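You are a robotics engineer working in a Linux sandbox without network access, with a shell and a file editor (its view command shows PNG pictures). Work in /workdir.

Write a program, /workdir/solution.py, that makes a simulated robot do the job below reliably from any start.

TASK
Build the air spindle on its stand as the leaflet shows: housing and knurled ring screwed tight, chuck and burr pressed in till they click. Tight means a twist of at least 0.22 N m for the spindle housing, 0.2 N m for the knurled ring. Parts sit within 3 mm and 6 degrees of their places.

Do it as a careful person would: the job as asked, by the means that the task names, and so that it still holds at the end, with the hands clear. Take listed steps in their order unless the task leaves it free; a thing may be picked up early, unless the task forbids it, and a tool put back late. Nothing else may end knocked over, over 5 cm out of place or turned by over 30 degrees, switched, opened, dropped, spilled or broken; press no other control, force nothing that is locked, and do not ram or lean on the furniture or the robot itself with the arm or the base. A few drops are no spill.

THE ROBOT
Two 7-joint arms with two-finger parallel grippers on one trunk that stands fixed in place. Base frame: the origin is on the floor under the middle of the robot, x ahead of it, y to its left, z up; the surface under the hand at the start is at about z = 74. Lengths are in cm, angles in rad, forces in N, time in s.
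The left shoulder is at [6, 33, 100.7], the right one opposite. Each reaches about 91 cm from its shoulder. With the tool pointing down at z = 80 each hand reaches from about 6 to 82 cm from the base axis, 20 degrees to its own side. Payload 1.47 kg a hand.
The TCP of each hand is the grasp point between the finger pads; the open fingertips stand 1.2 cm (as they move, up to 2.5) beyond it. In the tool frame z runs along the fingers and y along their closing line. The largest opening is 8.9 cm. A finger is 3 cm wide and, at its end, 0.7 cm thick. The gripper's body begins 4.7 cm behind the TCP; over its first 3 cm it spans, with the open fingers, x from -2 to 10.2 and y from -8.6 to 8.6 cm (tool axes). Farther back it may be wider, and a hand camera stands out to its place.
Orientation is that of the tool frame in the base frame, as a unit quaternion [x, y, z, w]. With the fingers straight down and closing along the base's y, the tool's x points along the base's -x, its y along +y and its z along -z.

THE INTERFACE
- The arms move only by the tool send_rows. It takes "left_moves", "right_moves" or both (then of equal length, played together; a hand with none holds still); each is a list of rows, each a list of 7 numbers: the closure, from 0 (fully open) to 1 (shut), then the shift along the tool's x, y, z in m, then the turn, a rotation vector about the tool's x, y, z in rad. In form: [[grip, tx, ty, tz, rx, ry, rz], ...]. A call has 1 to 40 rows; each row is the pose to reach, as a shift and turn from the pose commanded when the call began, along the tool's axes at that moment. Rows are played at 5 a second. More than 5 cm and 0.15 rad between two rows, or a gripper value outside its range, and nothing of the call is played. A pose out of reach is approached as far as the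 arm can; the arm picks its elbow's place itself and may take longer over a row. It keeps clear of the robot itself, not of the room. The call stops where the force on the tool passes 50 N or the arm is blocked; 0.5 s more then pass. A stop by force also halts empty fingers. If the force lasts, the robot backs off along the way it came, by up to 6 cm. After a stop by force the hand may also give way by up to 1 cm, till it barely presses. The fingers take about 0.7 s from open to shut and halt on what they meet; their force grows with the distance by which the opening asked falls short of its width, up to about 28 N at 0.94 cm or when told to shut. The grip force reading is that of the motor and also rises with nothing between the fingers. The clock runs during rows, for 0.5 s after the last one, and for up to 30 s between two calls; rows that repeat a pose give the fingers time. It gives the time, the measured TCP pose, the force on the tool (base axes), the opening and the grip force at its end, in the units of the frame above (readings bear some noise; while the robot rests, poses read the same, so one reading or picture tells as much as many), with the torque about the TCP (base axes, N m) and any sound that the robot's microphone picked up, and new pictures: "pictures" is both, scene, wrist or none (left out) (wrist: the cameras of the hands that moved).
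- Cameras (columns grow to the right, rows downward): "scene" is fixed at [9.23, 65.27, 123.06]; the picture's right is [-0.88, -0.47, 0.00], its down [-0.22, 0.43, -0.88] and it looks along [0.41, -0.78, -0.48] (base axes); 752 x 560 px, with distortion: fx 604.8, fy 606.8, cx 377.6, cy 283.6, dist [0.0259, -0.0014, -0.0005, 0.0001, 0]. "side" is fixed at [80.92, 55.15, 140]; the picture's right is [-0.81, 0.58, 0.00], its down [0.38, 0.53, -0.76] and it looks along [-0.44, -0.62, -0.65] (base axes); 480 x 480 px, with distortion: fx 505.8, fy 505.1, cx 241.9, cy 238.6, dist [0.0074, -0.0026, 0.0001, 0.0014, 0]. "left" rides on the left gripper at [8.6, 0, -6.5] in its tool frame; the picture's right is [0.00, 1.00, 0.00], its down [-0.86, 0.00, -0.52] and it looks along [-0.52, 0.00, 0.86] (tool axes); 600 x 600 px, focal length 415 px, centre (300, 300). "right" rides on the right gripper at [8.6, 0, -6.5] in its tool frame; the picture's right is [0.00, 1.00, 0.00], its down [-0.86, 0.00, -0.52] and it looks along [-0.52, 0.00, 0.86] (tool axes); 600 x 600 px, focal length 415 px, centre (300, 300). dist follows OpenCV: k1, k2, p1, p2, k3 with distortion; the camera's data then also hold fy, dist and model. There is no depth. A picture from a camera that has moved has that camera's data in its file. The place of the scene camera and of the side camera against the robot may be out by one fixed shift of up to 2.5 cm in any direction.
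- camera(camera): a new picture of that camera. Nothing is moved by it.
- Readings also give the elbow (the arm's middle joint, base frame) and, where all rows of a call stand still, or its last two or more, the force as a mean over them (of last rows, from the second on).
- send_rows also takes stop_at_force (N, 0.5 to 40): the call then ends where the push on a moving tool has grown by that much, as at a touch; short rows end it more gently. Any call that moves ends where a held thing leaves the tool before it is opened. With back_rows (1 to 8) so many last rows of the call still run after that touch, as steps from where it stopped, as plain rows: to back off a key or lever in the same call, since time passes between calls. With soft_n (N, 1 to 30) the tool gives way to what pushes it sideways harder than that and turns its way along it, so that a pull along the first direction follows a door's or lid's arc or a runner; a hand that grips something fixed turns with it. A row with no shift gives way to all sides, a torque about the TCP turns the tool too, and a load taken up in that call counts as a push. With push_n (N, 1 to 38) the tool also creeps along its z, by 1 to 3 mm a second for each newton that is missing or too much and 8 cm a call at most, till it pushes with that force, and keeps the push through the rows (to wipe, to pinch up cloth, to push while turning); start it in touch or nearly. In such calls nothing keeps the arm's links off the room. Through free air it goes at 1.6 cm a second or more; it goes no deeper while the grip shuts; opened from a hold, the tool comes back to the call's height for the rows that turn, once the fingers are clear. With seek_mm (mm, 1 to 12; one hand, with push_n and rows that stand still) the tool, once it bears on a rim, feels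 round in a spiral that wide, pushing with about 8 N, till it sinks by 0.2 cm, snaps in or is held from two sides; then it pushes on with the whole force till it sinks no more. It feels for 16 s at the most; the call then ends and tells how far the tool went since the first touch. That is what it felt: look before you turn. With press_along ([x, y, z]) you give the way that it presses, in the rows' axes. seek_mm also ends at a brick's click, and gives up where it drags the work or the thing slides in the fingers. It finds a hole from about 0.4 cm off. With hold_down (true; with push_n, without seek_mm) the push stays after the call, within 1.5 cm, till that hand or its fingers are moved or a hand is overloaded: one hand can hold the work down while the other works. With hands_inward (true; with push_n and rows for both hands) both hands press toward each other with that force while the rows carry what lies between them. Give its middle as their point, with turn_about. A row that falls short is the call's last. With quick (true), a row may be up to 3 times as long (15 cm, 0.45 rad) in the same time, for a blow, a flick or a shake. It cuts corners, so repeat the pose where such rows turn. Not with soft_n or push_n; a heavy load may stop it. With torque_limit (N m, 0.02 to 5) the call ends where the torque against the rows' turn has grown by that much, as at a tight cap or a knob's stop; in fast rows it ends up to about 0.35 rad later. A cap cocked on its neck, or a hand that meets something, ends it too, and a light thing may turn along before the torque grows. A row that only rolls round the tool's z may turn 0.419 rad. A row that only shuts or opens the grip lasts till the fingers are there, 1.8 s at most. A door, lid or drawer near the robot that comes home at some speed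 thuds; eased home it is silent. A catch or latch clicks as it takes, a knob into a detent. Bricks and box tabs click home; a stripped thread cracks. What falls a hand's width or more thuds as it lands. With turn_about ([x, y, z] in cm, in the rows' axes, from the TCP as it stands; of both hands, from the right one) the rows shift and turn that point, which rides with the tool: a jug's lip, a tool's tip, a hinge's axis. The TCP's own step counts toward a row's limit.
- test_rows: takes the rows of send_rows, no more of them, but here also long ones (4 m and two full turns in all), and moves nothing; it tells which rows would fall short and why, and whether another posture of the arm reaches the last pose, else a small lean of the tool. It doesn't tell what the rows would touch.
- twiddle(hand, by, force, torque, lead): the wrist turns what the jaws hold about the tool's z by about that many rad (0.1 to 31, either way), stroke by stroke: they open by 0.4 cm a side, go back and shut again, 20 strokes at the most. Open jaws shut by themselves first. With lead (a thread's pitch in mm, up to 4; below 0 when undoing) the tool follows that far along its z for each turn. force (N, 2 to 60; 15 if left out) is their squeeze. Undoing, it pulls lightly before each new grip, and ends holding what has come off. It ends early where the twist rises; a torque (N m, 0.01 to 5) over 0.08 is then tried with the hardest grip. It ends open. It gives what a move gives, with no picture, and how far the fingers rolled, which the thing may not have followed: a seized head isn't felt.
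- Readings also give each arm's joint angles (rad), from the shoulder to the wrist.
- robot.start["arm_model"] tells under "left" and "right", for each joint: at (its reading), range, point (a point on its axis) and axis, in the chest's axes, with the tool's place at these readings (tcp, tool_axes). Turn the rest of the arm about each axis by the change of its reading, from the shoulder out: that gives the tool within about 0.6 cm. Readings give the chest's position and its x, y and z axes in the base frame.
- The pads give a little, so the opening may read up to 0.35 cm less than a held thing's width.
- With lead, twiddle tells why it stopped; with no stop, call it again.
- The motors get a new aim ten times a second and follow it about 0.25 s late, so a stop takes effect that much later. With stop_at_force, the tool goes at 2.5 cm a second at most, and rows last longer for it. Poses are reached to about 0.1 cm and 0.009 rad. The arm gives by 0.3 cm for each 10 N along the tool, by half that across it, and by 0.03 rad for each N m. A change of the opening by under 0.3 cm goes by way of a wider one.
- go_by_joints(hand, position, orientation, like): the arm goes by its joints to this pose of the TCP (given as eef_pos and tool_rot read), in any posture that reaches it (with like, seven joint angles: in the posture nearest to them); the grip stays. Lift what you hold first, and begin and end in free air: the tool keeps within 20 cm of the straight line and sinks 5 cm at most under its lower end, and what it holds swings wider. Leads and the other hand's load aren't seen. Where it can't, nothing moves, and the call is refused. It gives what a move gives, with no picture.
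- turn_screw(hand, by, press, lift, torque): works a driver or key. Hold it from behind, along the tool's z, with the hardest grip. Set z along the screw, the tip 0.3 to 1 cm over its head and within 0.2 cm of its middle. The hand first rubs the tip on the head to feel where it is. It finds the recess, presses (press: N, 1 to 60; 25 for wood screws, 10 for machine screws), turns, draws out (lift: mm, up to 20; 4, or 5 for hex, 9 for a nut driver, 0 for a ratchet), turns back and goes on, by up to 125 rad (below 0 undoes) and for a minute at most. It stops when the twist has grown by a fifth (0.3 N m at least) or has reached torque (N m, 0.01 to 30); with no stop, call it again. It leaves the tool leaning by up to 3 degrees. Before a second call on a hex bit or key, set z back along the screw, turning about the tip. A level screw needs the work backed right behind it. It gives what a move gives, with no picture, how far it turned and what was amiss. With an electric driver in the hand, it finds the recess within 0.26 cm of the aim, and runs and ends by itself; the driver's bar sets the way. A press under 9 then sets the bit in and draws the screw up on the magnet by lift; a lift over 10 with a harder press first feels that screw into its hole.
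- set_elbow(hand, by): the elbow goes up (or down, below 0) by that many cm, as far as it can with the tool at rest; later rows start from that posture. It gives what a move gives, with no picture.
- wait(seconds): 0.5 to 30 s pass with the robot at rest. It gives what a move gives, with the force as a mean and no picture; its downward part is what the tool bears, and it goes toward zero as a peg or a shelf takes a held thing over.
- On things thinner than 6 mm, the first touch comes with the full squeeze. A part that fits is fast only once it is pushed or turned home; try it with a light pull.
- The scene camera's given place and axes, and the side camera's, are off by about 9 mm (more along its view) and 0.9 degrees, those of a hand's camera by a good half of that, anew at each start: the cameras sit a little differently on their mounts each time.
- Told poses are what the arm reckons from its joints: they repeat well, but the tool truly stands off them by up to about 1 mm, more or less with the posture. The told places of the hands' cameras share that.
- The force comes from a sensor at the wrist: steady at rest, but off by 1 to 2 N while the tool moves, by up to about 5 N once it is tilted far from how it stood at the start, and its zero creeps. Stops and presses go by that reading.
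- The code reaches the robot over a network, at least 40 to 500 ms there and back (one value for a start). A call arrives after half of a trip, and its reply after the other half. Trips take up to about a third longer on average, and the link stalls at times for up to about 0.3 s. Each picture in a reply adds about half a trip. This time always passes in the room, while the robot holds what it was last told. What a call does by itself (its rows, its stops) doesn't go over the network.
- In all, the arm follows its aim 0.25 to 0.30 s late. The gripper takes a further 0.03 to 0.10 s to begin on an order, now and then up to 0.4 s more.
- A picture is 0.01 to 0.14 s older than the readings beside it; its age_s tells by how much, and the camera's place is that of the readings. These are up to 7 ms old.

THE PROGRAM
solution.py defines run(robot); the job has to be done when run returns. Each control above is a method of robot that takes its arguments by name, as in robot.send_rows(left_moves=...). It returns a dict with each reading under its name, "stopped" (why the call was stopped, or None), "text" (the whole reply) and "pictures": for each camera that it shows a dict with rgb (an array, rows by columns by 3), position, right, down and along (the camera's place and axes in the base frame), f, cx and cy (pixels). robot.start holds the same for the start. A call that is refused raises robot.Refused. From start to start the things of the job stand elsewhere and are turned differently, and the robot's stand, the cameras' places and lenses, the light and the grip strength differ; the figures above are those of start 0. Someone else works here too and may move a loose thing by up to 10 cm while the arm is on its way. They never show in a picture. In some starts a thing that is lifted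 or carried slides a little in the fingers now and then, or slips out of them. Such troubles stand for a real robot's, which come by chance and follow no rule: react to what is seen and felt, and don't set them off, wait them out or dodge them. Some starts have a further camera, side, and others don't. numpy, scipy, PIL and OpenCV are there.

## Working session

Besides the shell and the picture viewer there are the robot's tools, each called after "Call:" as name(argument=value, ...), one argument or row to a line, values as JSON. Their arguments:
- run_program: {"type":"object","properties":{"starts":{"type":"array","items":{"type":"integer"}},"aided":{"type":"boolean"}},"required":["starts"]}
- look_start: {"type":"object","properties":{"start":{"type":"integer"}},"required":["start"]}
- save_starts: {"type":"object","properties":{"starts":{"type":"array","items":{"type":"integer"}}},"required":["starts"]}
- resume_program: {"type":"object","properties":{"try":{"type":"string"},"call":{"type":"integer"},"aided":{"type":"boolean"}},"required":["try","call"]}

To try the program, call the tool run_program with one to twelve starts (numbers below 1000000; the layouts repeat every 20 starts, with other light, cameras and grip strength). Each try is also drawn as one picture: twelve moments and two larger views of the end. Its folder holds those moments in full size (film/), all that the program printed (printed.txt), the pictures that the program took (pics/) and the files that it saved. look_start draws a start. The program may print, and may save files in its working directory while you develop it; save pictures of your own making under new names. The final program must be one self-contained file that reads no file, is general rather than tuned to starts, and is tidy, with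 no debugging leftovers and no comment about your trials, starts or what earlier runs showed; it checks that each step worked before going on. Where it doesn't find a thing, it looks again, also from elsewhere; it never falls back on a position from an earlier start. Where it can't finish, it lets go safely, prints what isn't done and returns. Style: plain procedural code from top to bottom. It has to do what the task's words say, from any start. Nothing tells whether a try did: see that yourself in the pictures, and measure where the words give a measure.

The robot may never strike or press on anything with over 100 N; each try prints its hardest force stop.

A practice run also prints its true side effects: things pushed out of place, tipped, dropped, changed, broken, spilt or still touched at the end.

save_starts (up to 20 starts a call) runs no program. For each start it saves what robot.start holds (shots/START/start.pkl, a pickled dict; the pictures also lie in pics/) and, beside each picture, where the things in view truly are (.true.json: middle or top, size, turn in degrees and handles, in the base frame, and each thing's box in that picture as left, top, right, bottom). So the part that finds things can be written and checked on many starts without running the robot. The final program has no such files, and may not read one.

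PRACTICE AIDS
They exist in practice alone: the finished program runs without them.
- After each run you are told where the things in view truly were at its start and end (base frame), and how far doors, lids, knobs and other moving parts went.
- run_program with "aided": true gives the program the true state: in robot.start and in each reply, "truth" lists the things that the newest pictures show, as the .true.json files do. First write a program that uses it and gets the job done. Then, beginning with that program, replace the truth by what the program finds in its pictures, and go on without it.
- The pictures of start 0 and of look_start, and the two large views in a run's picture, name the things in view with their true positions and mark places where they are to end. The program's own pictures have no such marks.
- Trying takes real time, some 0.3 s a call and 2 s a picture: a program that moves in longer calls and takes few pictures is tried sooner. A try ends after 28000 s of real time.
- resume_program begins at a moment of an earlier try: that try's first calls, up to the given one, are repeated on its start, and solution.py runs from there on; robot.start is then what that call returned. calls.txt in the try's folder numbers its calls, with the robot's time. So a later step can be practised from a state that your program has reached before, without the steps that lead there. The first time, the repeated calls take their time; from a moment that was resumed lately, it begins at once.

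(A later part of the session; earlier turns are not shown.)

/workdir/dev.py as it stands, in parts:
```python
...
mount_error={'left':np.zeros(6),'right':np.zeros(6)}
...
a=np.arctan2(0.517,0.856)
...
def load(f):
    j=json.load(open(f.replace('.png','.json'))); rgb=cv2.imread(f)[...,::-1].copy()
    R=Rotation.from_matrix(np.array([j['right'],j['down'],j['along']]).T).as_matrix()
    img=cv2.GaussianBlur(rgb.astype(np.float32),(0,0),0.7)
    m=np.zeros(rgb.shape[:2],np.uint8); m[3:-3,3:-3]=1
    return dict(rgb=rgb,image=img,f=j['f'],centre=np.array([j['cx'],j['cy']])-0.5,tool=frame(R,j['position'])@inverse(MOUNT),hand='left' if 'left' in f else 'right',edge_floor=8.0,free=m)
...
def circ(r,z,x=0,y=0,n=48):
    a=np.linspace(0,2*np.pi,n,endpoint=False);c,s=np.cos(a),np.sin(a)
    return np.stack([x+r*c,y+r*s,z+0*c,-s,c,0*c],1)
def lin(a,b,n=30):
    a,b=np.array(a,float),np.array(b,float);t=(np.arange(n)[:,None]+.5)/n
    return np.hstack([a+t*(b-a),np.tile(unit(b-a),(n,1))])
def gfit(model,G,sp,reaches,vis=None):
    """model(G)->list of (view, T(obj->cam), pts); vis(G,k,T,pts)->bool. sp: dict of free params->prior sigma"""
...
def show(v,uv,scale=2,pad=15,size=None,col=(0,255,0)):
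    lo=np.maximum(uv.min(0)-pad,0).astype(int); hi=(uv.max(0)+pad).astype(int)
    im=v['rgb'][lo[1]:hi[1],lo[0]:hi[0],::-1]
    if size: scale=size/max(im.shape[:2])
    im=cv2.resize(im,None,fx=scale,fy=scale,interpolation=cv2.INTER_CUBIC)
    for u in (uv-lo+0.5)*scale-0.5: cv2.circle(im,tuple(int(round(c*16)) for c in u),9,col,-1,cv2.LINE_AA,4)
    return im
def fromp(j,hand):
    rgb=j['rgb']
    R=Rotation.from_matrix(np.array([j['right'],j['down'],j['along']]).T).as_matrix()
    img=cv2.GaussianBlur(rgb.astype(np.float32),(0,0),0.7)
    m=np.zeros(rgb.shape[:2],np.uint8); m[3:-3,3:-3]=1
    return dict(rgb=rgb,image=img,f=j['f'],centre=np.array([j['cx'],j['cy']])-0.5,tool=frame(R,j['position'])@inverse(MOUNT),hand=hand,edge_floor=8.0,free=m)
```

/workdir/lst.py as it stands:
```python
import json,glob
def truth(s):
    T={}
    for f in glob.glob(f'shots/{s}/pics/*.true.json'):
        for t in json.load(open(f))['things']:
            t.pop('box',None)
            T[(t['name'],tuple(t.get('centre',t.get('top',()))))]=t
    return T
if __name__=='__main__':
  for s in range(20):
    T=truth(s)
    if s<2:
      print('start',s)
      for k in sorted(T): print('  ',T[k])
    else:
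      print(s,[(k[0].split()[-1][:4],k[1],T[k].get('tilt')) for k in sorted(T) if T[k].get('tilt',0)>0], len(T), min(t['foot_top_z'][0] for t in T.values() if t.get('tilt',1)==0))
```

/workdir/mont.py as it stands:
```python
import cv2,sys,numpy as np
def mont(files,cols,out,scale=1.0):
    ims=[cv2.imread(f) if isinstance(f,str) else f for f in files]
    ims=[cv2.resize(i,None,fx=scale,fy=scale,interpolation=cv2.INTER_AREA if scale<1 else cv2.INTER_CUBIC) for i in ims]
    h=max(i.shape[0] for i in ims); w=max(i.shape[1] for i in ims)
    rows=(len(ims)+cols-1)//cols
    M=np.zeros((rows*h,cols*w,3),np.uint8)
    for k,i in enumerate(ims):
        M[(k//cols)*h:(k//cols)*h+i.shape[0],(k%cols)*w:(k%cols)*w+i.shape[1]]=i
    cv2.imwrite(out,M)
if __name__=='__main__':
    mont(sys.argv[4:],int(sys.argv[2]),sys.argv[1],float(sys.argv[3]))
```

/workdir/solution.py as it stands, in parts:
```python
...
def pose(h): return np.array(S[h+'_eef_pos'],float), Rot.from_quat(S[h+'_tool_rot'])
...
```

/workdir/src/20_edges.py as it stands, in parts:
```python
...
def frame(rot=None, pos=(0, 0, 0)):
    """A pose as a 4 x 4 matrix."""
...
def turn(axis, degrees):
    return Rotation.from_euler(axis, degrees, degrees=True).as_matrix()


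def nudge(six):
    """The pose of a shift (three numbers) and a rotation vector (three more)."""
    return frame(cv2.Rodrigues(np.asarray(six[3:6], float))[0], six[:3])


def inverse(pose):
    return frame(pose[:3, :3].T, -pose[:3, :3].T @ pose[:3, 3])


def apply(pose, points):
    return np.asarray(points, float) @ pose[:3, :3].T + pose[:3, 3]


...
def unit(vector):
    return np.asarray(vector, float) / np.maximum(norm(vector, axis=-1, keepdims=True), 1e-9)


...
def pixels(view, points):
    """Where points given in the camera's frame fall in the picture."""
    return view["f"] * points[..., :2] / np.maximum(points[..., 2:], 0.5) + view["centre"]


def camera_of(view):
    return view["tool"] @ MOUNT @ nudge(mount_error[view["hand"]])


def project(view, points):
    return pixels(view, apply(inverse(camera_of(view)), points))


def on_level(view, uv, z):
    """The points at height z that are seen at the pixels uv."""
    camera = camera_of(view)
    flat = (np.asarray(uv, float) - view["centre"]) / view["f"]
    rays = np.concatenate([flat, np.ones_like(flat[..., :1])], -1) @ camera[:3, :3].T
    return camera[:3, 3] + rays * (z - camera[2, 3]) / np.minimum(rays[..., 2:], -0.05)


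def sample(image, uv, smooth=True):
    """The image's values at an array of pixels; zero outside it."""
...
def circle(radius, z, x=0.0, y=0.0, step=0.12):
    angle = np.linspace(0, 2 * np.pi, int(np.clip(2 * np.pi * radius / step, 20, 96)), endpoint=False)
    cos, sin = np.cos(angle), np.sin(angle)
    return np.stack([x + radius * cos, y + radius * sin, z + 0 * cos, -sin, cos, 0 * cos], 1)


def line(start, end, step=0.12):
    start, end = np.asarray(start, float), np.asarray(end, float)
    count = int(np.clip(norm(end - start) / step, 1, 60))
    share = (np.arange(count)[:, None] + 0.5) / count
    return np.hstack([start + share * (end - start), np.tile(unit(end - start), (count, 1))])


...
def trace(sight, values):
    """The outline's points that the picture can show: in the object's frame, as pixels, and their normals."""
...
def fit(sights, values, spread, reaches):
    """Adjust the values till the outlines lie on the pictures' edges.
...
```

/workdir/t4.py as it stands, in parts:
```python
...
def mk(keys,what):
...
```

```bash
cd /workdir; cat > t5.py <<'E'
from t4 import *
G=pickle.load(open('v/G.pkl','rb')); G['fs']=0; G['za']=0.115; G['zb']=.12
for k in D: G[k+'m1']+=.085; G[k+'m2']-=.185; G[k+'Z']=74
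sp={k:(.3 if k[-1]!='Z' else .003) for k in G if k not in('fs','za')}
G,U=gfit(mk(list(D),'fs'),G,sp,(4,3,2,2),vis)
pickle.dump(G,open('v/G2.pkl','wb'))
E
python3 t5.py | cut -c1-520
cat > t6.py <<'E'
from dev import *
import re
G0=pickle.load(open('v/G2.pkl','rb'))
for h in mount_error: mount_error[h]=np.array([G0[f'0{h[0]}m{i}'] for i in range(6)])
T,st,L=pickle.load(open('runs/005_start0/log.pkl','rb'))
P={t['name']:t['centre'][:2] for t in T[::-1]}
def views(n): return [fromp(p,h) for tag,h,g,p in L if tag==n]
def section(v,xy,R=3.5,Z=6,s=60):
    e=camera_of(v)[:3,3]; d=unit(np.array([e[1]-xy[1],xy[0]-e[0],0]))
    r,z=np.meshgrid(np.arange(-R,R,1/s),np.arange(Z,-2,-1/s))
    im=sample(v['rgb'],project(v,np.array([*xy,74])+r[...,None]*d+z[...,None]*(0,0,1)))[...,::-1]
    im=(255*(im/255.)**.65).astype(np.uint8)
    for k in np.arange(0,Z,.5): cv2.line(im,(0,int((Z-k)*s)),(im.shape[1] if k%1==0 else 25,int((Z-k)*s)),(0,200,0),1)
    return im
if __name__=='__main__':
  for n,px,z in (('housing',(158,153,170),84),('chuck',(105,153,100),77),('burr',(127,163,100),78),('ring',(110,88,170),75.5)):
    r=px[2]; uv=599-(300-r+(np.array(px[:2])+.5)*2*r/300-.5); P[n]=on_level(views(n)[2],uv,z)[:2]; print(n,P[n])
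  mont([section(views(n)[1],P[n],Z=Z,R=R,s=s) for n,Z,R,s in (('housing',12.5,4,40),('chuck',4.4,1.7,90),('burr',7,2.4,64),('ring',4,3.4,48),('spindle nose',7.5,2.6,60))],5,'v/a.png')
E
python3 t6.py
```

```text
share 0.89 rms 0.41 top=4.782 to=4.844 rc=1.097 rh=0.473 bc=1.813 ro=2.492 px=4.954 py=6.164 pz=1.113 rb=3.662 zb2=1.458 yb=0.011 zb=0.097 xc=1.414 xd=1.649 yd=0.690 xe=0.845 ye=1.390 0rm0=-0.655 0rm1=0.192 0rm2=-0.382 0rm3=-0.010 0rm4=0.003 0rm5=0.001 0rX=45.468 0rY=-5.980 0rZ=74.000 0rw=0.089 0lm0=-0.042 0lm1=-0.701 0lm2=-1.226 0lm3=-0.001 0lm4=0.000 0lm5=0.001 0lX=45.504 0lY=-6.002 0lZ=74.001 0lw=0.042 21rm0=-0.143 21rm1=0.433 21rm2=-0.223 21rm3=-0.011 21rm4=0.001 21rm5=-0.005 21rX=50.430 21rY=8.917 21rZ=73.998 
housing [52.205 21.02 ]
chuck [ 56.814 -14.455]
burr [ 54.465 -25.494]
ring [ 27.923 -32.538]
```

View /workdir/v/a.png

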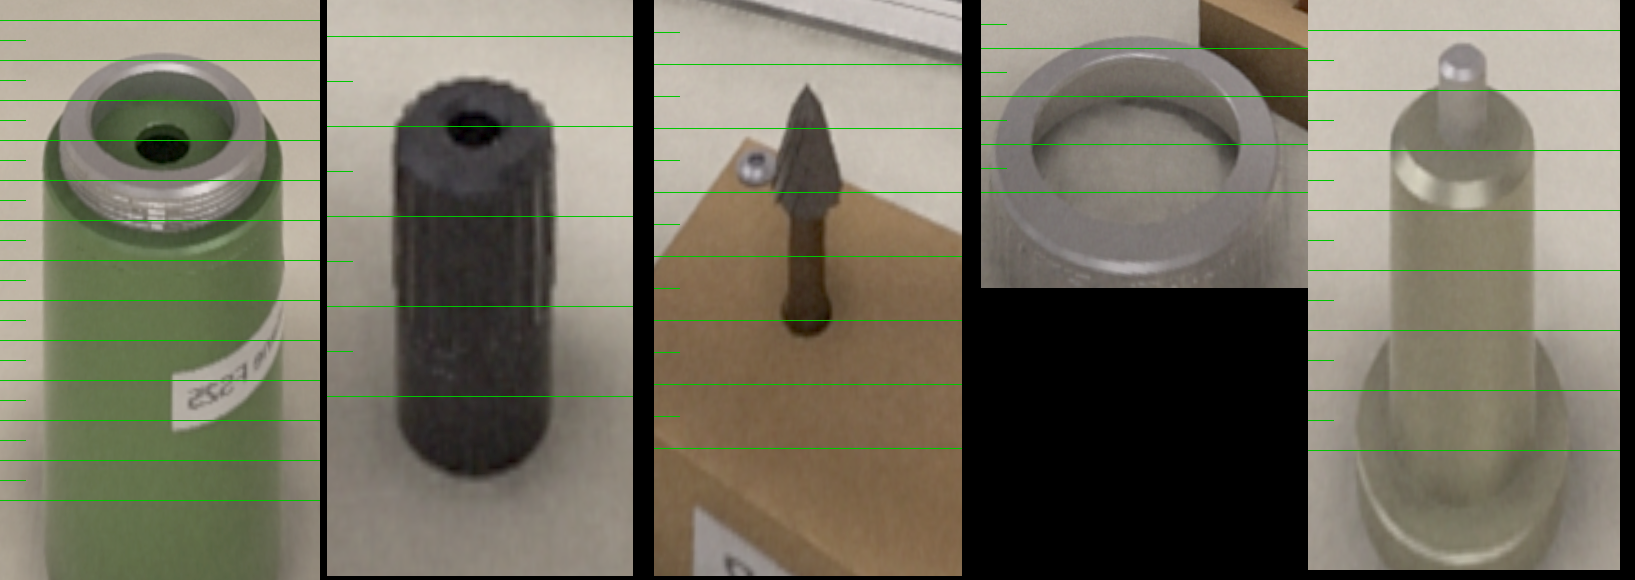

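```bash
cd /workdir; cat > t7.py <<'E'
from t6 import *
P.update(housing=(52.2,21.02),chuck=(56.81,-14.46),burr=(54.47,-25.5),ring=(27.92,-32.54))
S={
'float piston':('0,0 R,.03 R,a R,b R,H 0,H',dict(R=.45,a=.9,b=1.1,H=1.97)),
'ball bearing':('i,0 R,.04 R,H a,H b,H i,H',dict(i=.5,R=1.3,H=.8,a=1.08,b=.72)),
'bronze end plate':('0,0 s,0 s,a R,a R,b q,b q,H i,H j,c j,d 0,d',dict(s=1.05,a=1.4,R=2.5,b=2.25,q=2.05,H=2.7,i=1.43,j=1.33,c=2.6,d=1.9)),
'motor liner':('j,0 R,.03 R,H i,H i,a j,a',dict(j=1.85,R=2.5,H=4.6,i=2.12,a=4.25)),
'red end plate':('h,0 q,0 q,a R,a R,H i,H j,c j,d h,d',dict(h=.6,q=2.05,a=.3,R=2.5,H=1.1,i=1.43,j=1.33,c=1.0,d=.3)),
'housing':('2.6,0 R,.05 R,a u,b t,b t,H i,H i,d h,d h,8 2.6,8',dict(R=3,a=8.45,u=2.8,b=8.7,t=2.55,H=9.5,i=1.85,d=8.5,h=.7)),
'spindle nose':('0,0 F,.03 F,a R,a R,b u,c s,c s,H 0,H',dict(F=1.75,a=.7,R=1.2,b=5.05,u=.95,c=5.3,s=.4,H=6.6)),
'rubber bellows':('2,0 F,0 F,a u,a t,b i,H',dict(F=2.45,a=.25,u=2.2,t=1.45,b=2.35,i=1.25,H=2.4)),
'ring':('2.6,0 R,.05 R,H i,H i,a 2.6,a',dict(R=2.95,H=1.75,i=2.2,a=1.0)),
'chuck':('.4,0 R,.03 Q,H i,H i,1.5 .4,1.5',dict(R=.85,Q=.88,H=2.85,i=.33)),
'burr':('0,0 s,0 s,a R,a t,b 0,H',dict(s=.28,a=4.0,R=.5,t=.33,b=5.0,H=5.7)),
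}
def prof(n,G): return np.array([[G[a] if a in G else float(a) for a in p.split(',')] for p in S[n][0].split()])
def outl(pr,eye,sil):
    o=[circ(r,z,n=40) for r,z in pr if r>0]; rho=np.hypot(*eye[:2]); ph=np.arctan2(eye[1],eye[0])
    for k in sil:
        (r0,z0),(r1,z1)=pr[k],pr[k+1]; c=(r0+(r1-r0)/(z1-z0)*(eye[2]-z0))/rho
        for s in (1,-1):
            a=ph+s*np.arccos(np.clip(c,-1,1)); far=0 if abs(c)<1 else 500
            o.append(lin((r0*np.cos(a)+far,r0*np.sin(a),z0),(r1*np.cos(a)+far,r1*np.sin(a),z1),12))
    return np.vstack(o)
ims=[]
for n in S:
    V=views(n); G={**S[n][1],'X':P[n][0],'Y':P[n][1]}; p0=prof(n,G); sil=[k for k in range(len(p0)-1) if p0[k+1,1]-p0[k,1]>.15]
    def model(G):
        o=[]
        for v in V:
            T=inverse(camera_of(v))@frame(None,(G['X'],G['Y'],74)); o.append((v,T,outl(prof(n,G),inverse(T)[:3,3],sil)))
        return o
    def vis(G,k,T,p):
        pr=prof(n,G); m=np.zeros((1200,500),np.uint8); cv2.fillPoly(m,[np.int32(pr*100+(0,100))],1); m=cv2.erode(m,np.ones((5,5)))
        if n=='burr': m[:300]=1
        d=unit(inverse(T)[:3,3]-p[:,:3]); q=p[:,None,:3]+d[:,None]*np.geomspace(.05,10,60)[:,None]
        return ~sample(m,np.stack([np.hypot(q[...,0],q[...,1])*100,q[...,2]*100+100],-1),False).any(1)
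    print(n,P[n],end=' ')
    G,U=gfit(model,G,{k:.01 if k not in 'XY' else .1 for k in G},(6,5,4),vis)
    G,U=gfit(model,G,{k:.05 for k in G},(4,3,3,2,2),vis)
    ims+=[show(*u,size=300,pad=6) for u in U[:2]]
mont(ims,6,'v/a.png')
E
python3 t7.py | grep -v '^[a-z ]* [\[(]'
```

```text
share 0.92 rms 0.40 R=0.436 a=0.883 b=1.062 H=1.905 X=45.145 Y=3.456
share 0.73 rms 0.39 i=0.575 R=1.248 H=0.764 a=1.086 b=0.750 X=35.113 Y=2.009
share 0.57 rms 0.56 s=1.048 a=1.420 R=2.465 b=2.249 q=2.022 H=2.687 i=1.428 j=1.290 c=2.541 d=1.874 X=46.116 Y=-21.143
share 0.57 rms 0.57 j=1.877 R=2.449 H=4.558 i=2.153 a=4.288 X=28.301 Y=27.957
share 0.56 rms 0.45 h=0.600 q=2.050 a=0.270 R=2.482 H=1.063 i=1.422 j=1.334 c=0.936 d=0.331 X=27.357 Y=5.824
share 0.46 rms 0.51 R=2.981 a=8.447 u=2.816 b=8.701 t=2.545 H=9.525 i=1.832 d=8.525 h=0.721 X=52.241 Y=21.095
share 0.64 rms 0.44 F=1.747 a=0.695 R=1.198 b=5.090 u=1.010 c=5.356 s=0.408 H=6.531 X=47.788 Y=-34.658
share 0.49 rms 0.49 F=2.438 a=0.260 u=2.185 t=1.403 b=2.324 i=1.271 H=2.391 X=38.793 Y=-41.194
share 0.35 rms 0.46 R=2.933 H=1.755 i=2.224 a=1.007 X=27.939 Y=-32.687
share 0.70 rms 0.50 R=0.873 Q=0.894 H=2.896 i=0.364 X=56.797 Y=-14.509
share 0.69 rms 0.48 s=0.285 a=4.029 R=0.536 t=0.339 b=5.012 H=5.717 X=54.510 Y=-25.523
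```

View /workdir/v/a.png

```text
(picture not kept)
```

```bash
cd /workdir
sed -i "s/dict(R=2.95,H=1.75,i=2.2,a=1.0)/dict(R=2.95,H=1.3,i=2.2,a=0.1)/; s/ring=(27.92,-32.54)/ring=(27.93,-32.7)/" t7.py; python3 t7.py | grep -A1 '^ring'
python3 - <<'E'
from dev import *
G0=pickle.load(open('v/G2.pkl','rb'))
ims=[]
for s in (21,):
    for h in mount_error: mount_error[h]=np.array([G0[f'{s}{h[0]}m{i}'] for i in range(6)])
    T,st,L=pickle.load(open(f'runs/005_start{s}/log.pkl','rb'))
    for tag,h,g,p in L:
        if tag=='survey': ims.append(p['rgb'][...,::-1])
mont(ims,3,'v/a.png')
E
```

```text
ring (27.93, -32.7) share 0.50 rms 0.57 R=2.946 H=1.298 i=2.197 a=0.100 X=27.907 Y=-32.676
share 0.53 rms 0.48 R=2.925 H=1.288 i=2.170 a=0.097 X=27.922 Y=-32.671
```

View /workdir/v/a.png

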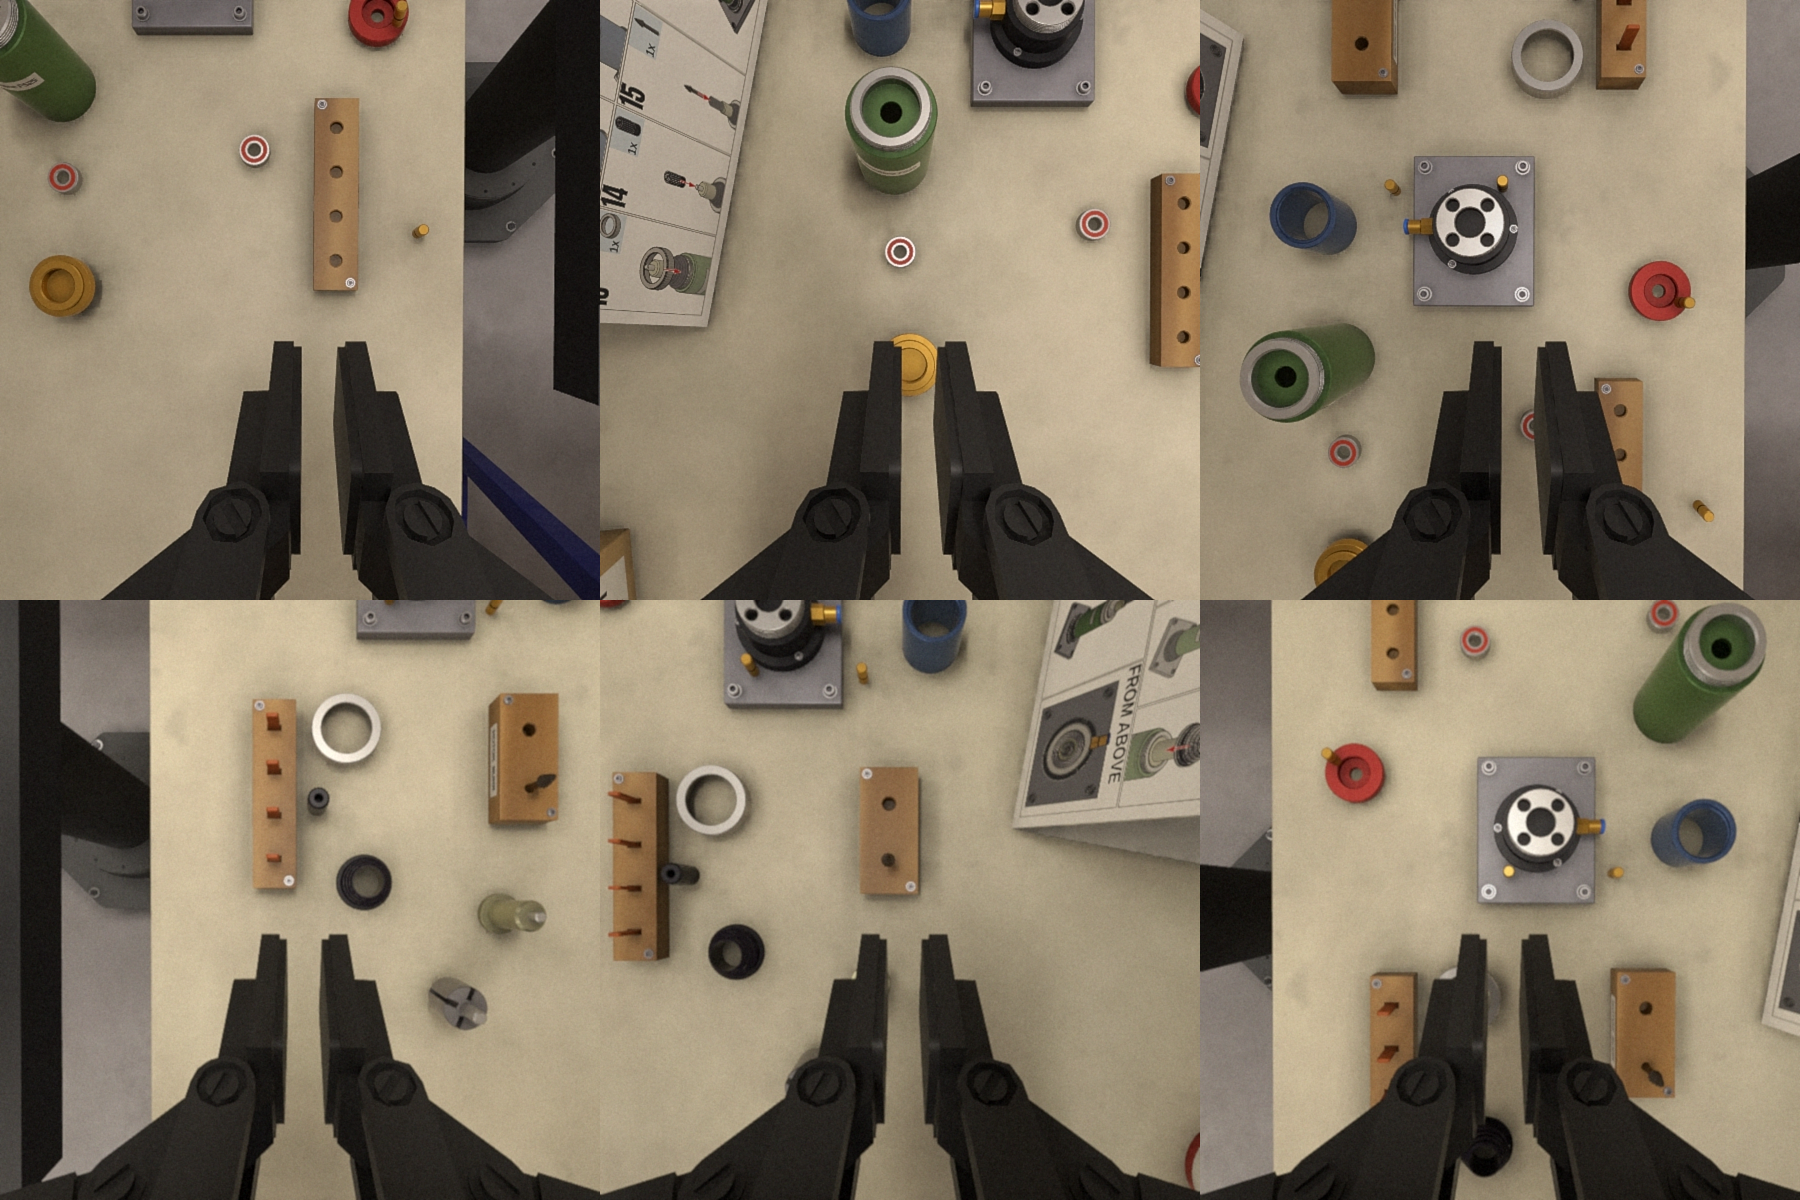

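```bash
cd /workdir; cat > t8.py <<'E'
from dev import *
G0=pickle.load(open('v/G2.pkl','rb'))
def setm(s):
    for h in mount_error: mount_error[h]=np.array([G0[f'{s}{h[0]}m{i}'] for i in range(6)])
for s in (0,35):
    setm(s); T,st,L=pickle.load(open(f'runs/005_start{s}/log.pkl','rb'))
    V=[fromp(p,h) for tag,h,g,p in L if tag in('survey','burr','fibre vane')]
    for nm,x,y,a,b in (('vane',-12,-20,1.8,7.8),('pist',-12,20,1.8,7.8),('burr',9,-17.2,2.4,5.2)):
        def model(G):
            c=[(G['a']*i,G['b']*j,G['z']) for i,j in ((1,1),(-1,1),(-1,-1),(1,-1))]
            return [(v,inverse(camera_of(v))@frame(turn('z',G['w']),st+(G['X'],G['Y'],0)),np.vstack([lin(c[k-1],c[k]) for k in range(4)])) for v in V]
        G=dict(a=a,b=b,z=2,X=x,Y=y,w=0); print(s,nm,end=' '); gfit(model,G,{k:.3 for k in G},(10,8,5,3,2))
setm(0)
v=load('runs/002_start0/pics/015_right.png'); w=load('runs/002_start0/pics/006_right.png')
A=on_level(v,(599-161,599-488),74.2); B=on_level(w,(599-421,599-495),74.2); print(A,B,norm(A-B))
# slope from side edge
u=unit(A-B); n=np.cross(u,(0,0,1))
for vv,px,C in ((v,(599-119,599),A),(w,(599-460,599),B)):
    c=camera_of(vv)[:3,3]; d=on_level(vv,px,74)-c; p=c+d*((C-c)@u)/(d@u); print(p,np.degrees(np.arctan2(p[2]-C[2],(p-C)@n)),norm(p-C))
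def ray(s,cam,u,v):
    j=json.load(open(f'shots/{s}/pics/000_{cam}.json')); return np.array(j['position']),np.array(j['along'])+(u-j['cx'])/j['f']*np.array(j['right'])+(v-j['cy'])/j['f']*np.array(j['down'])
for px in ((123,126),(221,314),(170,280)):
    c,d=ray(0,'scene',*px); print(c+d*((A-c)@u)/(d@u))
l=load('shots/0/pics/000_left.png'); r=load('shots/0/pics/000_right.png')
print('wall',on_level(l,(300,508),74),'box',on_level(l,[(436,483)],74),on_level(l,[(438,447),(566,441)],80),'tin',on_level(r,[(45,433),(74,445)],74))
for s,pts in ((1,((686,219),(328,198))),(2,((157,228),(490,230),(439,206))),(5,((577,175),(282,170))),(7,((180,217),(482,220),(445,204)))):
    for px in pts:
        c,d=ray(s,'scene',*px); print(s,(c+d*(74-c[2])/d[2]))
E
python3 t8.py
```

```text
0 vane share 0.77 rms 0.44 a=1.803 b=7.812 z=1.893 X=-12.034 Y=-20.002 w=0.162
0 pist share 0.75 rms 0.33 a=1.808 b=7.786 z=1.607 X=-12.015 Y=20.021 w=0.021
0 burr share 0.80 rms 0.46 a=2.399 b=5.187 z=2.132 X=8.958 Y=-16.933 w=0.085
35 vane share 0.79 rms 0.44 a=1.791 b=7.800 z=1.959 X=-11.975 Y=-19.988 w=-0.059
35 pist share 0.70 rms 0.43 a=1.805 b=7.754 z=1.650 X=-11.954 Y=20.126 w=0.034
35 burr share 0.70 rms 0.40 a=2.486 b=5.186 z=2.241 X=8.946 Y=-17.094 w=-0.061
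[67.749  6.852 74.2  ] [ 62.155 -34.841  74.2  ] 42.067020358350085
[80.642  5.122 97.244] 60.5537804133588 26.4620759130751
[ 75.376 -36.615  97.204] 59.890971400201906 26.59231206992173
[ 82.738   4.841 100.907]
[66.9    6.966 74.683]
[78.336  5.432 76.947]
wall [93.515 17.454 74.   ] box [[87.406 37.327 74.   ]] [[72.215 33.273 80.   ]
 [71.217 47.65  80.   ]] tin [[ 80.998 -52.472  74.   ]
 [ 83.515 -49.144  74.   ]]
1 [ 31.762 -69.926  74.   ]
1 [ 99.286 -46.148  74.   ]
2 [33.498 74.661 74.   ]
2 [93.3  47.76 74.  ]
2 [91.741 66.176 74.   ]
5 [ 24.076 -81.476  74.   ]
5 [ 90.173 -62.435  74.   ]
7 [28.009 66.938 74.   ]
7 [88.93  42.637 74.   ]
7 [86.687 56.452 74.   ]
```

```bash
cd /workdir
cat > src/00_head.py <<'E'
"""Build the air spindle on its stand as the leaflet shows. Lengths are in cm, forces in N.

The hand cameras are calibrated on their own fingers. Parts and fixtures are found by fitting their outlines
to the pictures. Each part is then picked, measured in the hand, set in by feel and checked in its place.
"""
import cv2
import numpy as np
from numpy.linalg import norm
from scipy.spatial.transform import Rotation

E
cat > src/10_parts.py <<'E'
# ---------------------------------------------------------------- the robot

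HANDS = {"left": 1, "right": -1}
OPEN_GAP = 8.88
MOUNT = np.array([[0, -0.856, -0.517, 8.6], [1, 0, 0, 0], [0, -0.517, 0.856, -6.4], [0, 0, 0, 1]])
BENCH_Z = 74.0

# ---------------------------------------------------------------- the parts
# profile: the section of a round part as (radius, height), from the foot round the outside to the bore.

PARTS = {
    "piston": dict(
        colour="brass", profile=[(0, 0.03), (0.44, 0.03), (0.45, 0.9), (0.45, 1.08), (0.44, 1.94), (0, 1.94)]),
    "bronze plate": dict(
        colour="brass", profile=[(0, 0.03), (1.05, 0.03), (1.05, 1.42), (2.48, 1.42), (2.48, 2.26), (2.03, 2.26),
                                 (2.03, 2.69), (1.43, 2.69), (1.32, 2.56), (1.32, 1.88), (0, 1.88)]),
    "bearing": dict(
        colour="seal", profile=[(0.55, 0.03), (0.75, 0.01), (1.09, 0.01), (1.28, 0.05), (1.28, 0.75), (1.09, 0.79),
                                (0.75, 0.79), (0.55, 0.77)]),
    "rotor": dict(
        colour="steel", profile=[(0, 0.03), (0.47, 0.03), (0.47, 0.65), (1.7, 0.65), (1.7, 4.55), (0.47, 4.55),
                                 (0.47, 7.27), (0, 7.27)]),
    "liner": dict(
        colour="blue", profile=[(1.88, 0.3), (2.15, 0.3), (2.15, 0.02), (2.48, 0.04), (2.48, 4.56), (2.15, 4.58),
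                                (2.15, 4.3), (1.88, 4.3)]),
    "vane": dict(
        colour="fibre", size=(1.0, 0.3, 3.8)),
    "red plate": dict(
        colour="red", profile=[(0.6, 0), (2.05, 0), (2.05, 0.3), (2.48, 0.3), (2.48, 1.07), (1.42, 1.08),
                               (1.33, 0.95), (1.33, 0.33), (0.6, 0.33)]),
    "housing": dict(
        colour="green", profile=[(2.6, 0), (2.98, 0.05), (2.98, 8.45), (2.82, 8.7), (2.55, 8.7), (2.55, 9.53),
                                 (1.83, 9.55), (1.83, 8.53), (0.72, 8.53), (0.72, 8.0), (2.6, 8.0)]),
    "nose": dict(
        colour="olive", profile=[(0, 0.03), (1.75, 0.03), (1.75, 0.7), (1.2, 0.7), (1.2, 5.12), (1.01, 5.38),
                                 (0.4, 5.38), (0.4, 6.6), (0, 6.6)]),
    "bellows": dict(
        colour="black", profile=[(1.9, 0), (2.44, 0), (2.44, 0.26), (2.18, 0.26), (1.4, 2.34), (1.27, 2.39)]),
    "ring": dict(
        colour="steel", profile=[(2.6, 0.02), (2.94, 0.05), (2.94, 1.29), (2.17, 1.3), (2.17, 1.05), (2.6, 1.05)]),
    "chuck": dict(
        colour="black", profile=[(0.45, 0.02), (0.87, 0.03), (0.89, 2.92), (0.36, 2.92), (0.36, 1.5), (0.45, 1.5)]),
    "burr": dict(
        colour="dark", profile=[(0, 0), (0.29, 0), (0.29, 3.0), (0.54, 3.0), (0.34, 3.98), (0, 4.69)]),
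    "base": dict(
        colour="black", profile=[(0, 1.2), (3.66, 1.2), (3.66, 1.7), (3.0, 1.7), (3.0, 3.9), (2.5, 3.9),
                                 (2.5, 4.85), (0, 4.85)]),
}

E
cat > src/30_shapes.py <<'E'
# ---------------------------------------------------------------- shapes of things
# A thing is a dict with its kind and its pose. The origin lies in the middle of its foot, with z upward.

def box_corners(low, high):
    return np.array([(x, y, z) for x in (low[0], high[0]) for y in (low[1], high[1]) for z in (low[2], high[2])], float)


def bounds(kind):
    shape = SHAPES[kind]
    if "size" in shape:
        x, y, z = shape["size"]
        return np.array([-x / 2, -y / 2, 0]), np.array([x / 2, y / 2, z])
    radius, top = np.max(shape["profile"], axis=0)
    return np.array([-radius, -radius, 0]), np.array([radius, radius, top])


def length_of(kind):
    return bounds(kind)[1][2]


def radius_of(kind):
    return bounds(kind)[1][0]


def middle_of(thing):
    return apply(thing["pose"], (0, 0, length_of(thing["kind"]) / 2))


@functools.cache
def section_of(kind):
    """The section of a round part, drawn at 100 pixels a centimetre and a little too thin."""
    image = np.zeros((1100, 400), np.uint8)
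    cv2.fillPoly(image, [np.int32(np.array(SHAPES[kind]["profile"]) * 100 + (0, 50))], 1)
    return cv2.erode(image, np.ones((5, 5), np.uint8))


def inside(kind, points):
    if "size" in SHAPES[kind]:
        low, high = bounds(kind)
        return ((points > low + 0.005) & (points < high - 0.005)).all(-1)
    place = np.stack([np.hypot(points[..., 0], points[..., 1]) * 100, points[..., 2] * 100 + 50], -1)
    return sample(section_of(kind), place, False) > 0


def hidden(kind, points, eye):
    """Which of the points the thing hides from the eye, all in the thing's frame."""
    rays = unit(eye - points).astype(np.float32)
    return inside(kind, points.astype(np.float32)[:, None] + rays[:, None] * RAY_STEPS).any(1)


@functools.cache
def rims_of(kind, step):
    shape = SHAPES[kind]
    if "profile" in shape:
        return np.vstack([circle(radius, z, step=step) for radius, z in shape["profile"] if radius > 0])
    corners = box_corners(*bounds(kind))
    return np.vstack([line(corners[a], corners[b], step) for a in range(8) for b in range(a)
                      if a ^ b in (1, 2, 4)])


def outline_of(kind, eye, step=0.12):
    """The rims and flanks of a thing that show from a point of its own frame."""
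    pieces = [rims_of(kind, step)]
    profile = SHAPES[kind].get("profile", [])
    bearing, distance = np.arctan2(eye[1], eye[0]), max(np.hypot(eye[0], eye[1]), 1e-6)
    for (r0, z0), (r1, z1) in zip(profile, profile[1:]):
        cosine = (r0 + (r1 - r0) / (z1 - z0) * (eye[2] - z0)) / distance if z1 - z0 > 0.15 else 1.0
        if abs(cosine) < 1:
            for angle in (bearing + np.arccos(cosine), bearing - np.arccos(cosine)):
                cos, sin = np.cos(angle), np.sin(angle)
                pieces.append(line((r0 * cos, r0 * sin, z0), (r1 * cos, r1 * sin, z1), step))
    points = np.vstack(pieces)
    return points[~hidden(kind, points[:, :3], eye)]


@functools.cache
def skin_of(kind, step):
    """Points all over the thing's surface."""
    shape = SHAPES[kind]
    if "size" in shape:
        low, high = bounds(kind)
        grid = np.stack(np.meshgrid(*[np.linspace(a, b, int(np.ceil((b - a) / step)) + 1)
                                      for a, b in zip(low, high)]), -1).reshape(-1, 3)
        return grid[~inside(kind, grid)]
    corners = np.array(shape["profile"], float)
    rings = [point for a, b in zip(corners, np.roll(corners, -1, 0)) if a[0] + b[0] > 0
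             for point in np.linspace(a, b, int(np.ceil(norm(b - a) / step)), endpoint=False)]
    return np.vstack([circle(radius, z, step=step)[:, :3] for radius, z in rings])


def lumps_of(kind):
    """Convex lumps, as clouds of points, that together cover the thing."""
    profile = SHAPES[kind].get("profile")
    if profile is None:
        return [box_corners(*bounds(kind))]
    return [np.vstack([circle(*a, step=0.5), circle(*b, step=0.5)])[:, :3]
            for a, b in zip(profile, profile[1:]) if b[1] - a[1] > 0.15]


def shadow(view, lumps, margin=0):
    """The pixels covered by convex lumps that are given in the base frame."""
    mask = np.zeros(view["image"].shape[:2], np.uint8)
    for lump in lumps:
        hull = cv2.convexHull(np.int32(np.clip(project(view, lump), -3000, 3000) * 8))
        cv2.fillConvexPoly(mask, hull, 1, shift=3)
        if margin:
            cv2.polylines(mask, [hull], True, 1, 2 * margin, shift=3)
    return mask


def shadow_of(view, things, margin=0):
    return shadow(view, [apply(thing["pose"], lump) for thing in things for lump in lumps_of(thing["kind"])], margin)


def tip_reach(gap):
    """How far the fingertips stand beyond the TCP: the fingers swing on parallel links."""
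    return np.sqrt(5.5 ** 2 - (gap / 2 - 0.9) ** 2) - 3.0


def finger_outline(gap):
    """The straight edges of both fingers that stand against the background in the hand's own camera."""
    edges = [((1.55, 0.27, -0.115), (1.55, 0.62, -0.115), 0.025), ((1.15, 0.011, -0.097), (-1.15, 0.011, -0.097), 0.09),
             ((-1.414, 0.011, -0.45), (-1.414, 0.011, -2.9), 0.1), ((1.649, 0.69, -0.4), (1.649, 0.69, -1.4), 0.07),
             ((0.845, 1.39, -1.6), (0.845, 1.39, -3.2), 0.09)]
    one = np.vstack([line(*edge) for edge in edges]) + (0, gap / 2, tip_reach(gap), 0, 0, 0)
    return np.vstack([one, one * (1, -1, 1, 1, -1, 1)])


def finger_lumps(gap):
    half, tip = gap / 2, tip_reach(gap)
    joint = box_corners((-1.6, half + 0.2, tip - 5.2), (1.6, half + 1.75, tip - 3.5))
    lumps = [box_corners((-1.45, half, tip - 3.9), (1.45, half + 0.2, tip - 0.1)),
             box_corners((-1.6, half + 0.2, tip - 3.9), (1.6, half + 0.7, tip)),
             box_corners((-0.9, half + 0.7, tip - 3.9), (0.9, half + 1.4, tip - 1.1)),
             np.vstack([joint, box_corners((-1.6, half + 2.6, -8.0), (1.6, half + 4.9, -6.4))])]
    return lumps + [lump * (1, -1, 1) for lump in lumps]


E
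python3 - <<'E'
import re
s=open('/workdir/src/00_head.py').read().replace('import cv2','import functools\n\nimport cv2'); open('/workdir/src/00_head.py','w').write(s)
s=open('/workdir/src/10_parts.py').read().replace('PARTS = {','SHAPES = {')+'RAY_STEPS = np.geomspace(0.05, 12, 36).astype(np.float32)[:, None]\nmount_error = {hand: np.zeros(6) for hand in HANDS}\n\n\n'; open('/workdir/src/10_parts.py','w').write(s)
E
cat > t9.py <<'E'
from dev import *
from lst import truth
for f in sorted(glob.glob('src/[0-3]*.py')): exec(open(f).read())
import matplotlib
E
python3 t9.py 2>&1 | tail -1
cat > t9.py <<'E'
from dev import load,fromp,mont,glob,pickle,time
from lst import truth
for f in sorted(glob.glob('src/[0-3]*.py')): exec(open(f).read())
np.set_printoptions(precision=2,suppress=True,linewidth=160)
N={'float piston':'piston','bronze end plate':'bronze plate','red end plate':'red plate','ball bearing':'bearing','slotted rotor':'rotor','motor liner':'liner','spindle nose':'nose','rubber bellows':'bellows','fibre vane':'vane'}
SHAPES['rack']=dict(size=(3.6,15.6,1.6)); SHAPES['plate']=dict(size=(9.9,12.3,1.2))
C={}
for s in range(20):
  T=truth(s); vn=np.array([t['centre'] for t in T.values() if 'vane' in t['name']]).mean(0); st=np.array([vn[0]+12,vn[1]+20,74])
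  for h in HANDS:
    v=load(f'shots/{s}/pics/000_{h}.png'); p=finger_outline(8.88); mount_error[h]=np.zeros(6)
    sg=(v,lambda e:p,lambda x:inverse(MOUNT@nudge(x)),v['free']); P,uv,n=trace(sg,np.zeros(6))
    sh=np.mgrid[-1.8:1.81:.15,-1.8:1.81:.15,-1.8:1.81:.2].reshape(3,-1).T
    q=pixels(v,apply(inverse(MOUNT),P[::3])[None]-sh[:,None]); gr=np.minimum(v['image'].mean(2),70); sc=abs(sample(gr,q+4*n[::3])-sample(gr,q-4*n[::3])).mean(1)
    x,shr=fit([sg],[*sh[sc.argmax()],0,0,0],[1,1,1,.008,.008,.008],(8,5,3,2,2)); mount_error[h]=x
    g=v['rgb'].astype(np.float32); noise=np.median(norm(v['image'][:,2:]-v['image'][:,:-2],axis=2))
    lg=np.log(v['image']+8); ch=np.stack([lg[...,0]-lg[...,1],lg[...,1]-lg[...,2],lg.max(2)],-1); tb=np.median(ch[:300].reshape(-1,3),0); ch-=tb
    if s<10: print(s,h,x[:3],x[3:]*100,shr,'noise %.1f'%noise,tb)
    TT=[(N[t['name']],np.array([*t['centre'][:2],t['foot_top_z'][0]])) for t in T.values() if t['tilt']==0]+[('rack',st+(-12,20,0)),('plate',st),('burr',st+(9,-19.5,1.03))]
    for k,c in TT:
        m=shadow_of(v,[dict(kind=k,pose=frame(None,c))])
        if k in('vane','burr'): m=shadow(v,[box_corners((-.3,-.2,2.4 if k=='vane' else 3),(.3,.2,3.8))+c])
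        m=cv2.erode(m,np.ones((5,5) if k not in('vane','burr') else (3,3))); 
        if m.sum()<15 or (m&shadow(v,[apply(v['tool'],l) for l in finger_lumps(8.88)],3)).any(): continue
        a=ch[m>0]
        if k=='bearing': a=a[a[:,0]>np.percentile(a[:,0],70)]
        C.setdefault(k,[]).append(np.median(a,0))
for k,a in C.items(): print(k,len(a),*np.percentile(a,[0,15,50,85,100],axis=0).T)
E
python3 t9.py
```

```text
ModuleNotFoundError: No module named 'matplotlib'
0 left [-0.04 -0.68 -1.25] [0.07 0.04 0.09] [0.99] noise 1.6 [0.08 0.13 5.1 ]
0 right [-0.63  0.28 -0.42] [-0.19  0.05  0.19] [0.99] noise 2.6 [0.06 0.09 5.04]
1 left [-0.08 -0.37 -1.29] [-0.19  0.9   0.19] [1.] noise 2.5 [0.07 0.1  5.31]
1 right [0.07 0.29 1.  ] [-0.07  0.06  0.03] [0.98] noise 2.1 [0.   0.06 5.15]
2 left [-0.28 -0.25 -0.21] [-0.16 -0.51 -0.19] [1.] noise 1.1 [0.07 0.14 5.07]
2 right [-0.42  0.6  -0.72] [-0.25 -0.19  0.09] [1.] noise 2.2 [0.14 0.17 5.08]
3 left [0.44 0.16 1.4 ] [0.07 0.42 0.35] [1.] noise 1.6 [0.11 0.15 5.31]
3 right [ 0.14 -0.26 -0.74] [ 0.34  0.23 -0.68] [0.98] noise 1.2 [0.12 0.15 5.09]
4 left [-0.29  0.2  -0.14] [ 0.16 -0.39 -1.04] [0.98] noise 2.1 [0.1  0.13 5.23]
4 right [-0.26  0.26 -0.55] [-0.25 -0.3  -0.19] [1.] noise 1.5 [0.11 0.13 5.18]
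5 left [ 0.14  0.4  -0.07] [-0.23  0.47 -0.19] [0.99] noise 1.9 [0.02 0.04 5.13]
5 right [ 0.11 -0.27  0.51] [-0.06 -0.51 -0.39] [0.98] noise 1.9 [0.03 0.04 4.99]
6 left [ 0.16  0.21 -0.71] [-0.19  0.15  0.03] [0.98] noise 1.3 [0.07 0.11 5.22]
6 right [-0.1   0.3   0.18] [ 0.08  0.38 -0.66] [0.96] noise 1.8 [0.11 0.13 5.29]
7 left [ 0.12 -0.34  1.53] [0.14 0.41 0.22] [0.98] noise 1.2 [0.07 0.05 5.12]
7 right [-0.22 -0.01  0.07] [-0.14 -0.55 -0.05] [1.] noise 3.0 [0.01 0.05 5.27]
8 left [-0.51  0.07  0.4 ] [-0.66 -0.2  -0.88] [1.] noise 1.1 [0.07 0.13 5.1 ]
8 right [0.56 0.01 0.53] [-0.18 -0.48 -0.23] [0.99] noise 1.5 [0.1  0.18 5.38]
9 left [ 0.48 -0.38 -0.4 ] [0.01 1.03 0.39] [0.97] noise 1.2 [0.01 0.09 5.  ]
9 right [-0.3   0.06 -0.3 ] [ 0.11 -0.23  0.28] [1.] noise 2.8 [0.03 0.1  5.11]
piston 98 [-0.29  0.15  0.22  0.23  0.29] [0.11 0.46 0.57 0.62 0.69] [-0.76 -0.29 -0.18  0.11  0.46]
bearing 48 [0.4  0.51 0.61 0.68 0.77] [-0.04 -0.02  0.01  0.04  0.07] [-0.35 -0.16 -0.08  0.03  0.43]
liner 28 [-0.22 -0.2  -0.17 -0.1  -0.07] [-0.37 -0.34 -0.29 -0.23 -0.16] [-1.06 -0.9  -0.69 -0.52 -0.25]
rack 30 [0.15 0.17 0.19 0.2  0.22] [0.16 0.17 0.24 0.3  0.34] [-0.61 -0.27 -0.12 -0.01  0.41]
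plate 34 [-0.03 -0.03 -0.02 -0.02 -0.01] [-0.17 -0.16 -0.16 -0.15 -0.1 ] [-0.61 -0.44 -0.35 -0.24  0.1 ]
vane 64 [0.4  0.46 0.5  0.6  0.66] [0.18 0.27 0.36 0.52 0.63] [-0.71 -0.58 -0.35 -0.16  0.34]
bronze plate 25 [0.18 0.2  0.24 0.24 0.25] [0.56 0.62 0.65 0.68 0.69] [-0.5  -0.27 -0.11  0.09  0.37]
nose 20 [-0.01 -0.01  0.    0.    0.01] [0.07 0.09 0.12 0.15 0.19] [-0.55 -0.43 -0.37 -0.29 -0.02]
bellows 17 [0.03 0.04 0.05 0.06 0.06] [-0.23 -0.22 -0.2  -0.18 -0.16] [-1.82 -1.67 -1.59 -1.44 -1.09]
burr 20 [0.05 0.08 0.09 0.11 0.15] [0.01 0.03 0.05 0.07 0.1 ] [-1.24 -1.18 -1.13 -1.02 -0.72]
red plate 24 [0.77 0.82 0.96 0.98 1.02] [-0.08 -0.06 -0.03 -0.02  0.03] [-0.39 -0.23 -0.14  0.    0.26]
rotor 19 [-0.02 -0.01  0.    0.01  0.01] [-0.12 -0.1  -0.07 -0.05  0.02] [-0.65 -0.6  -0.54 -0.41 -0.17]
```

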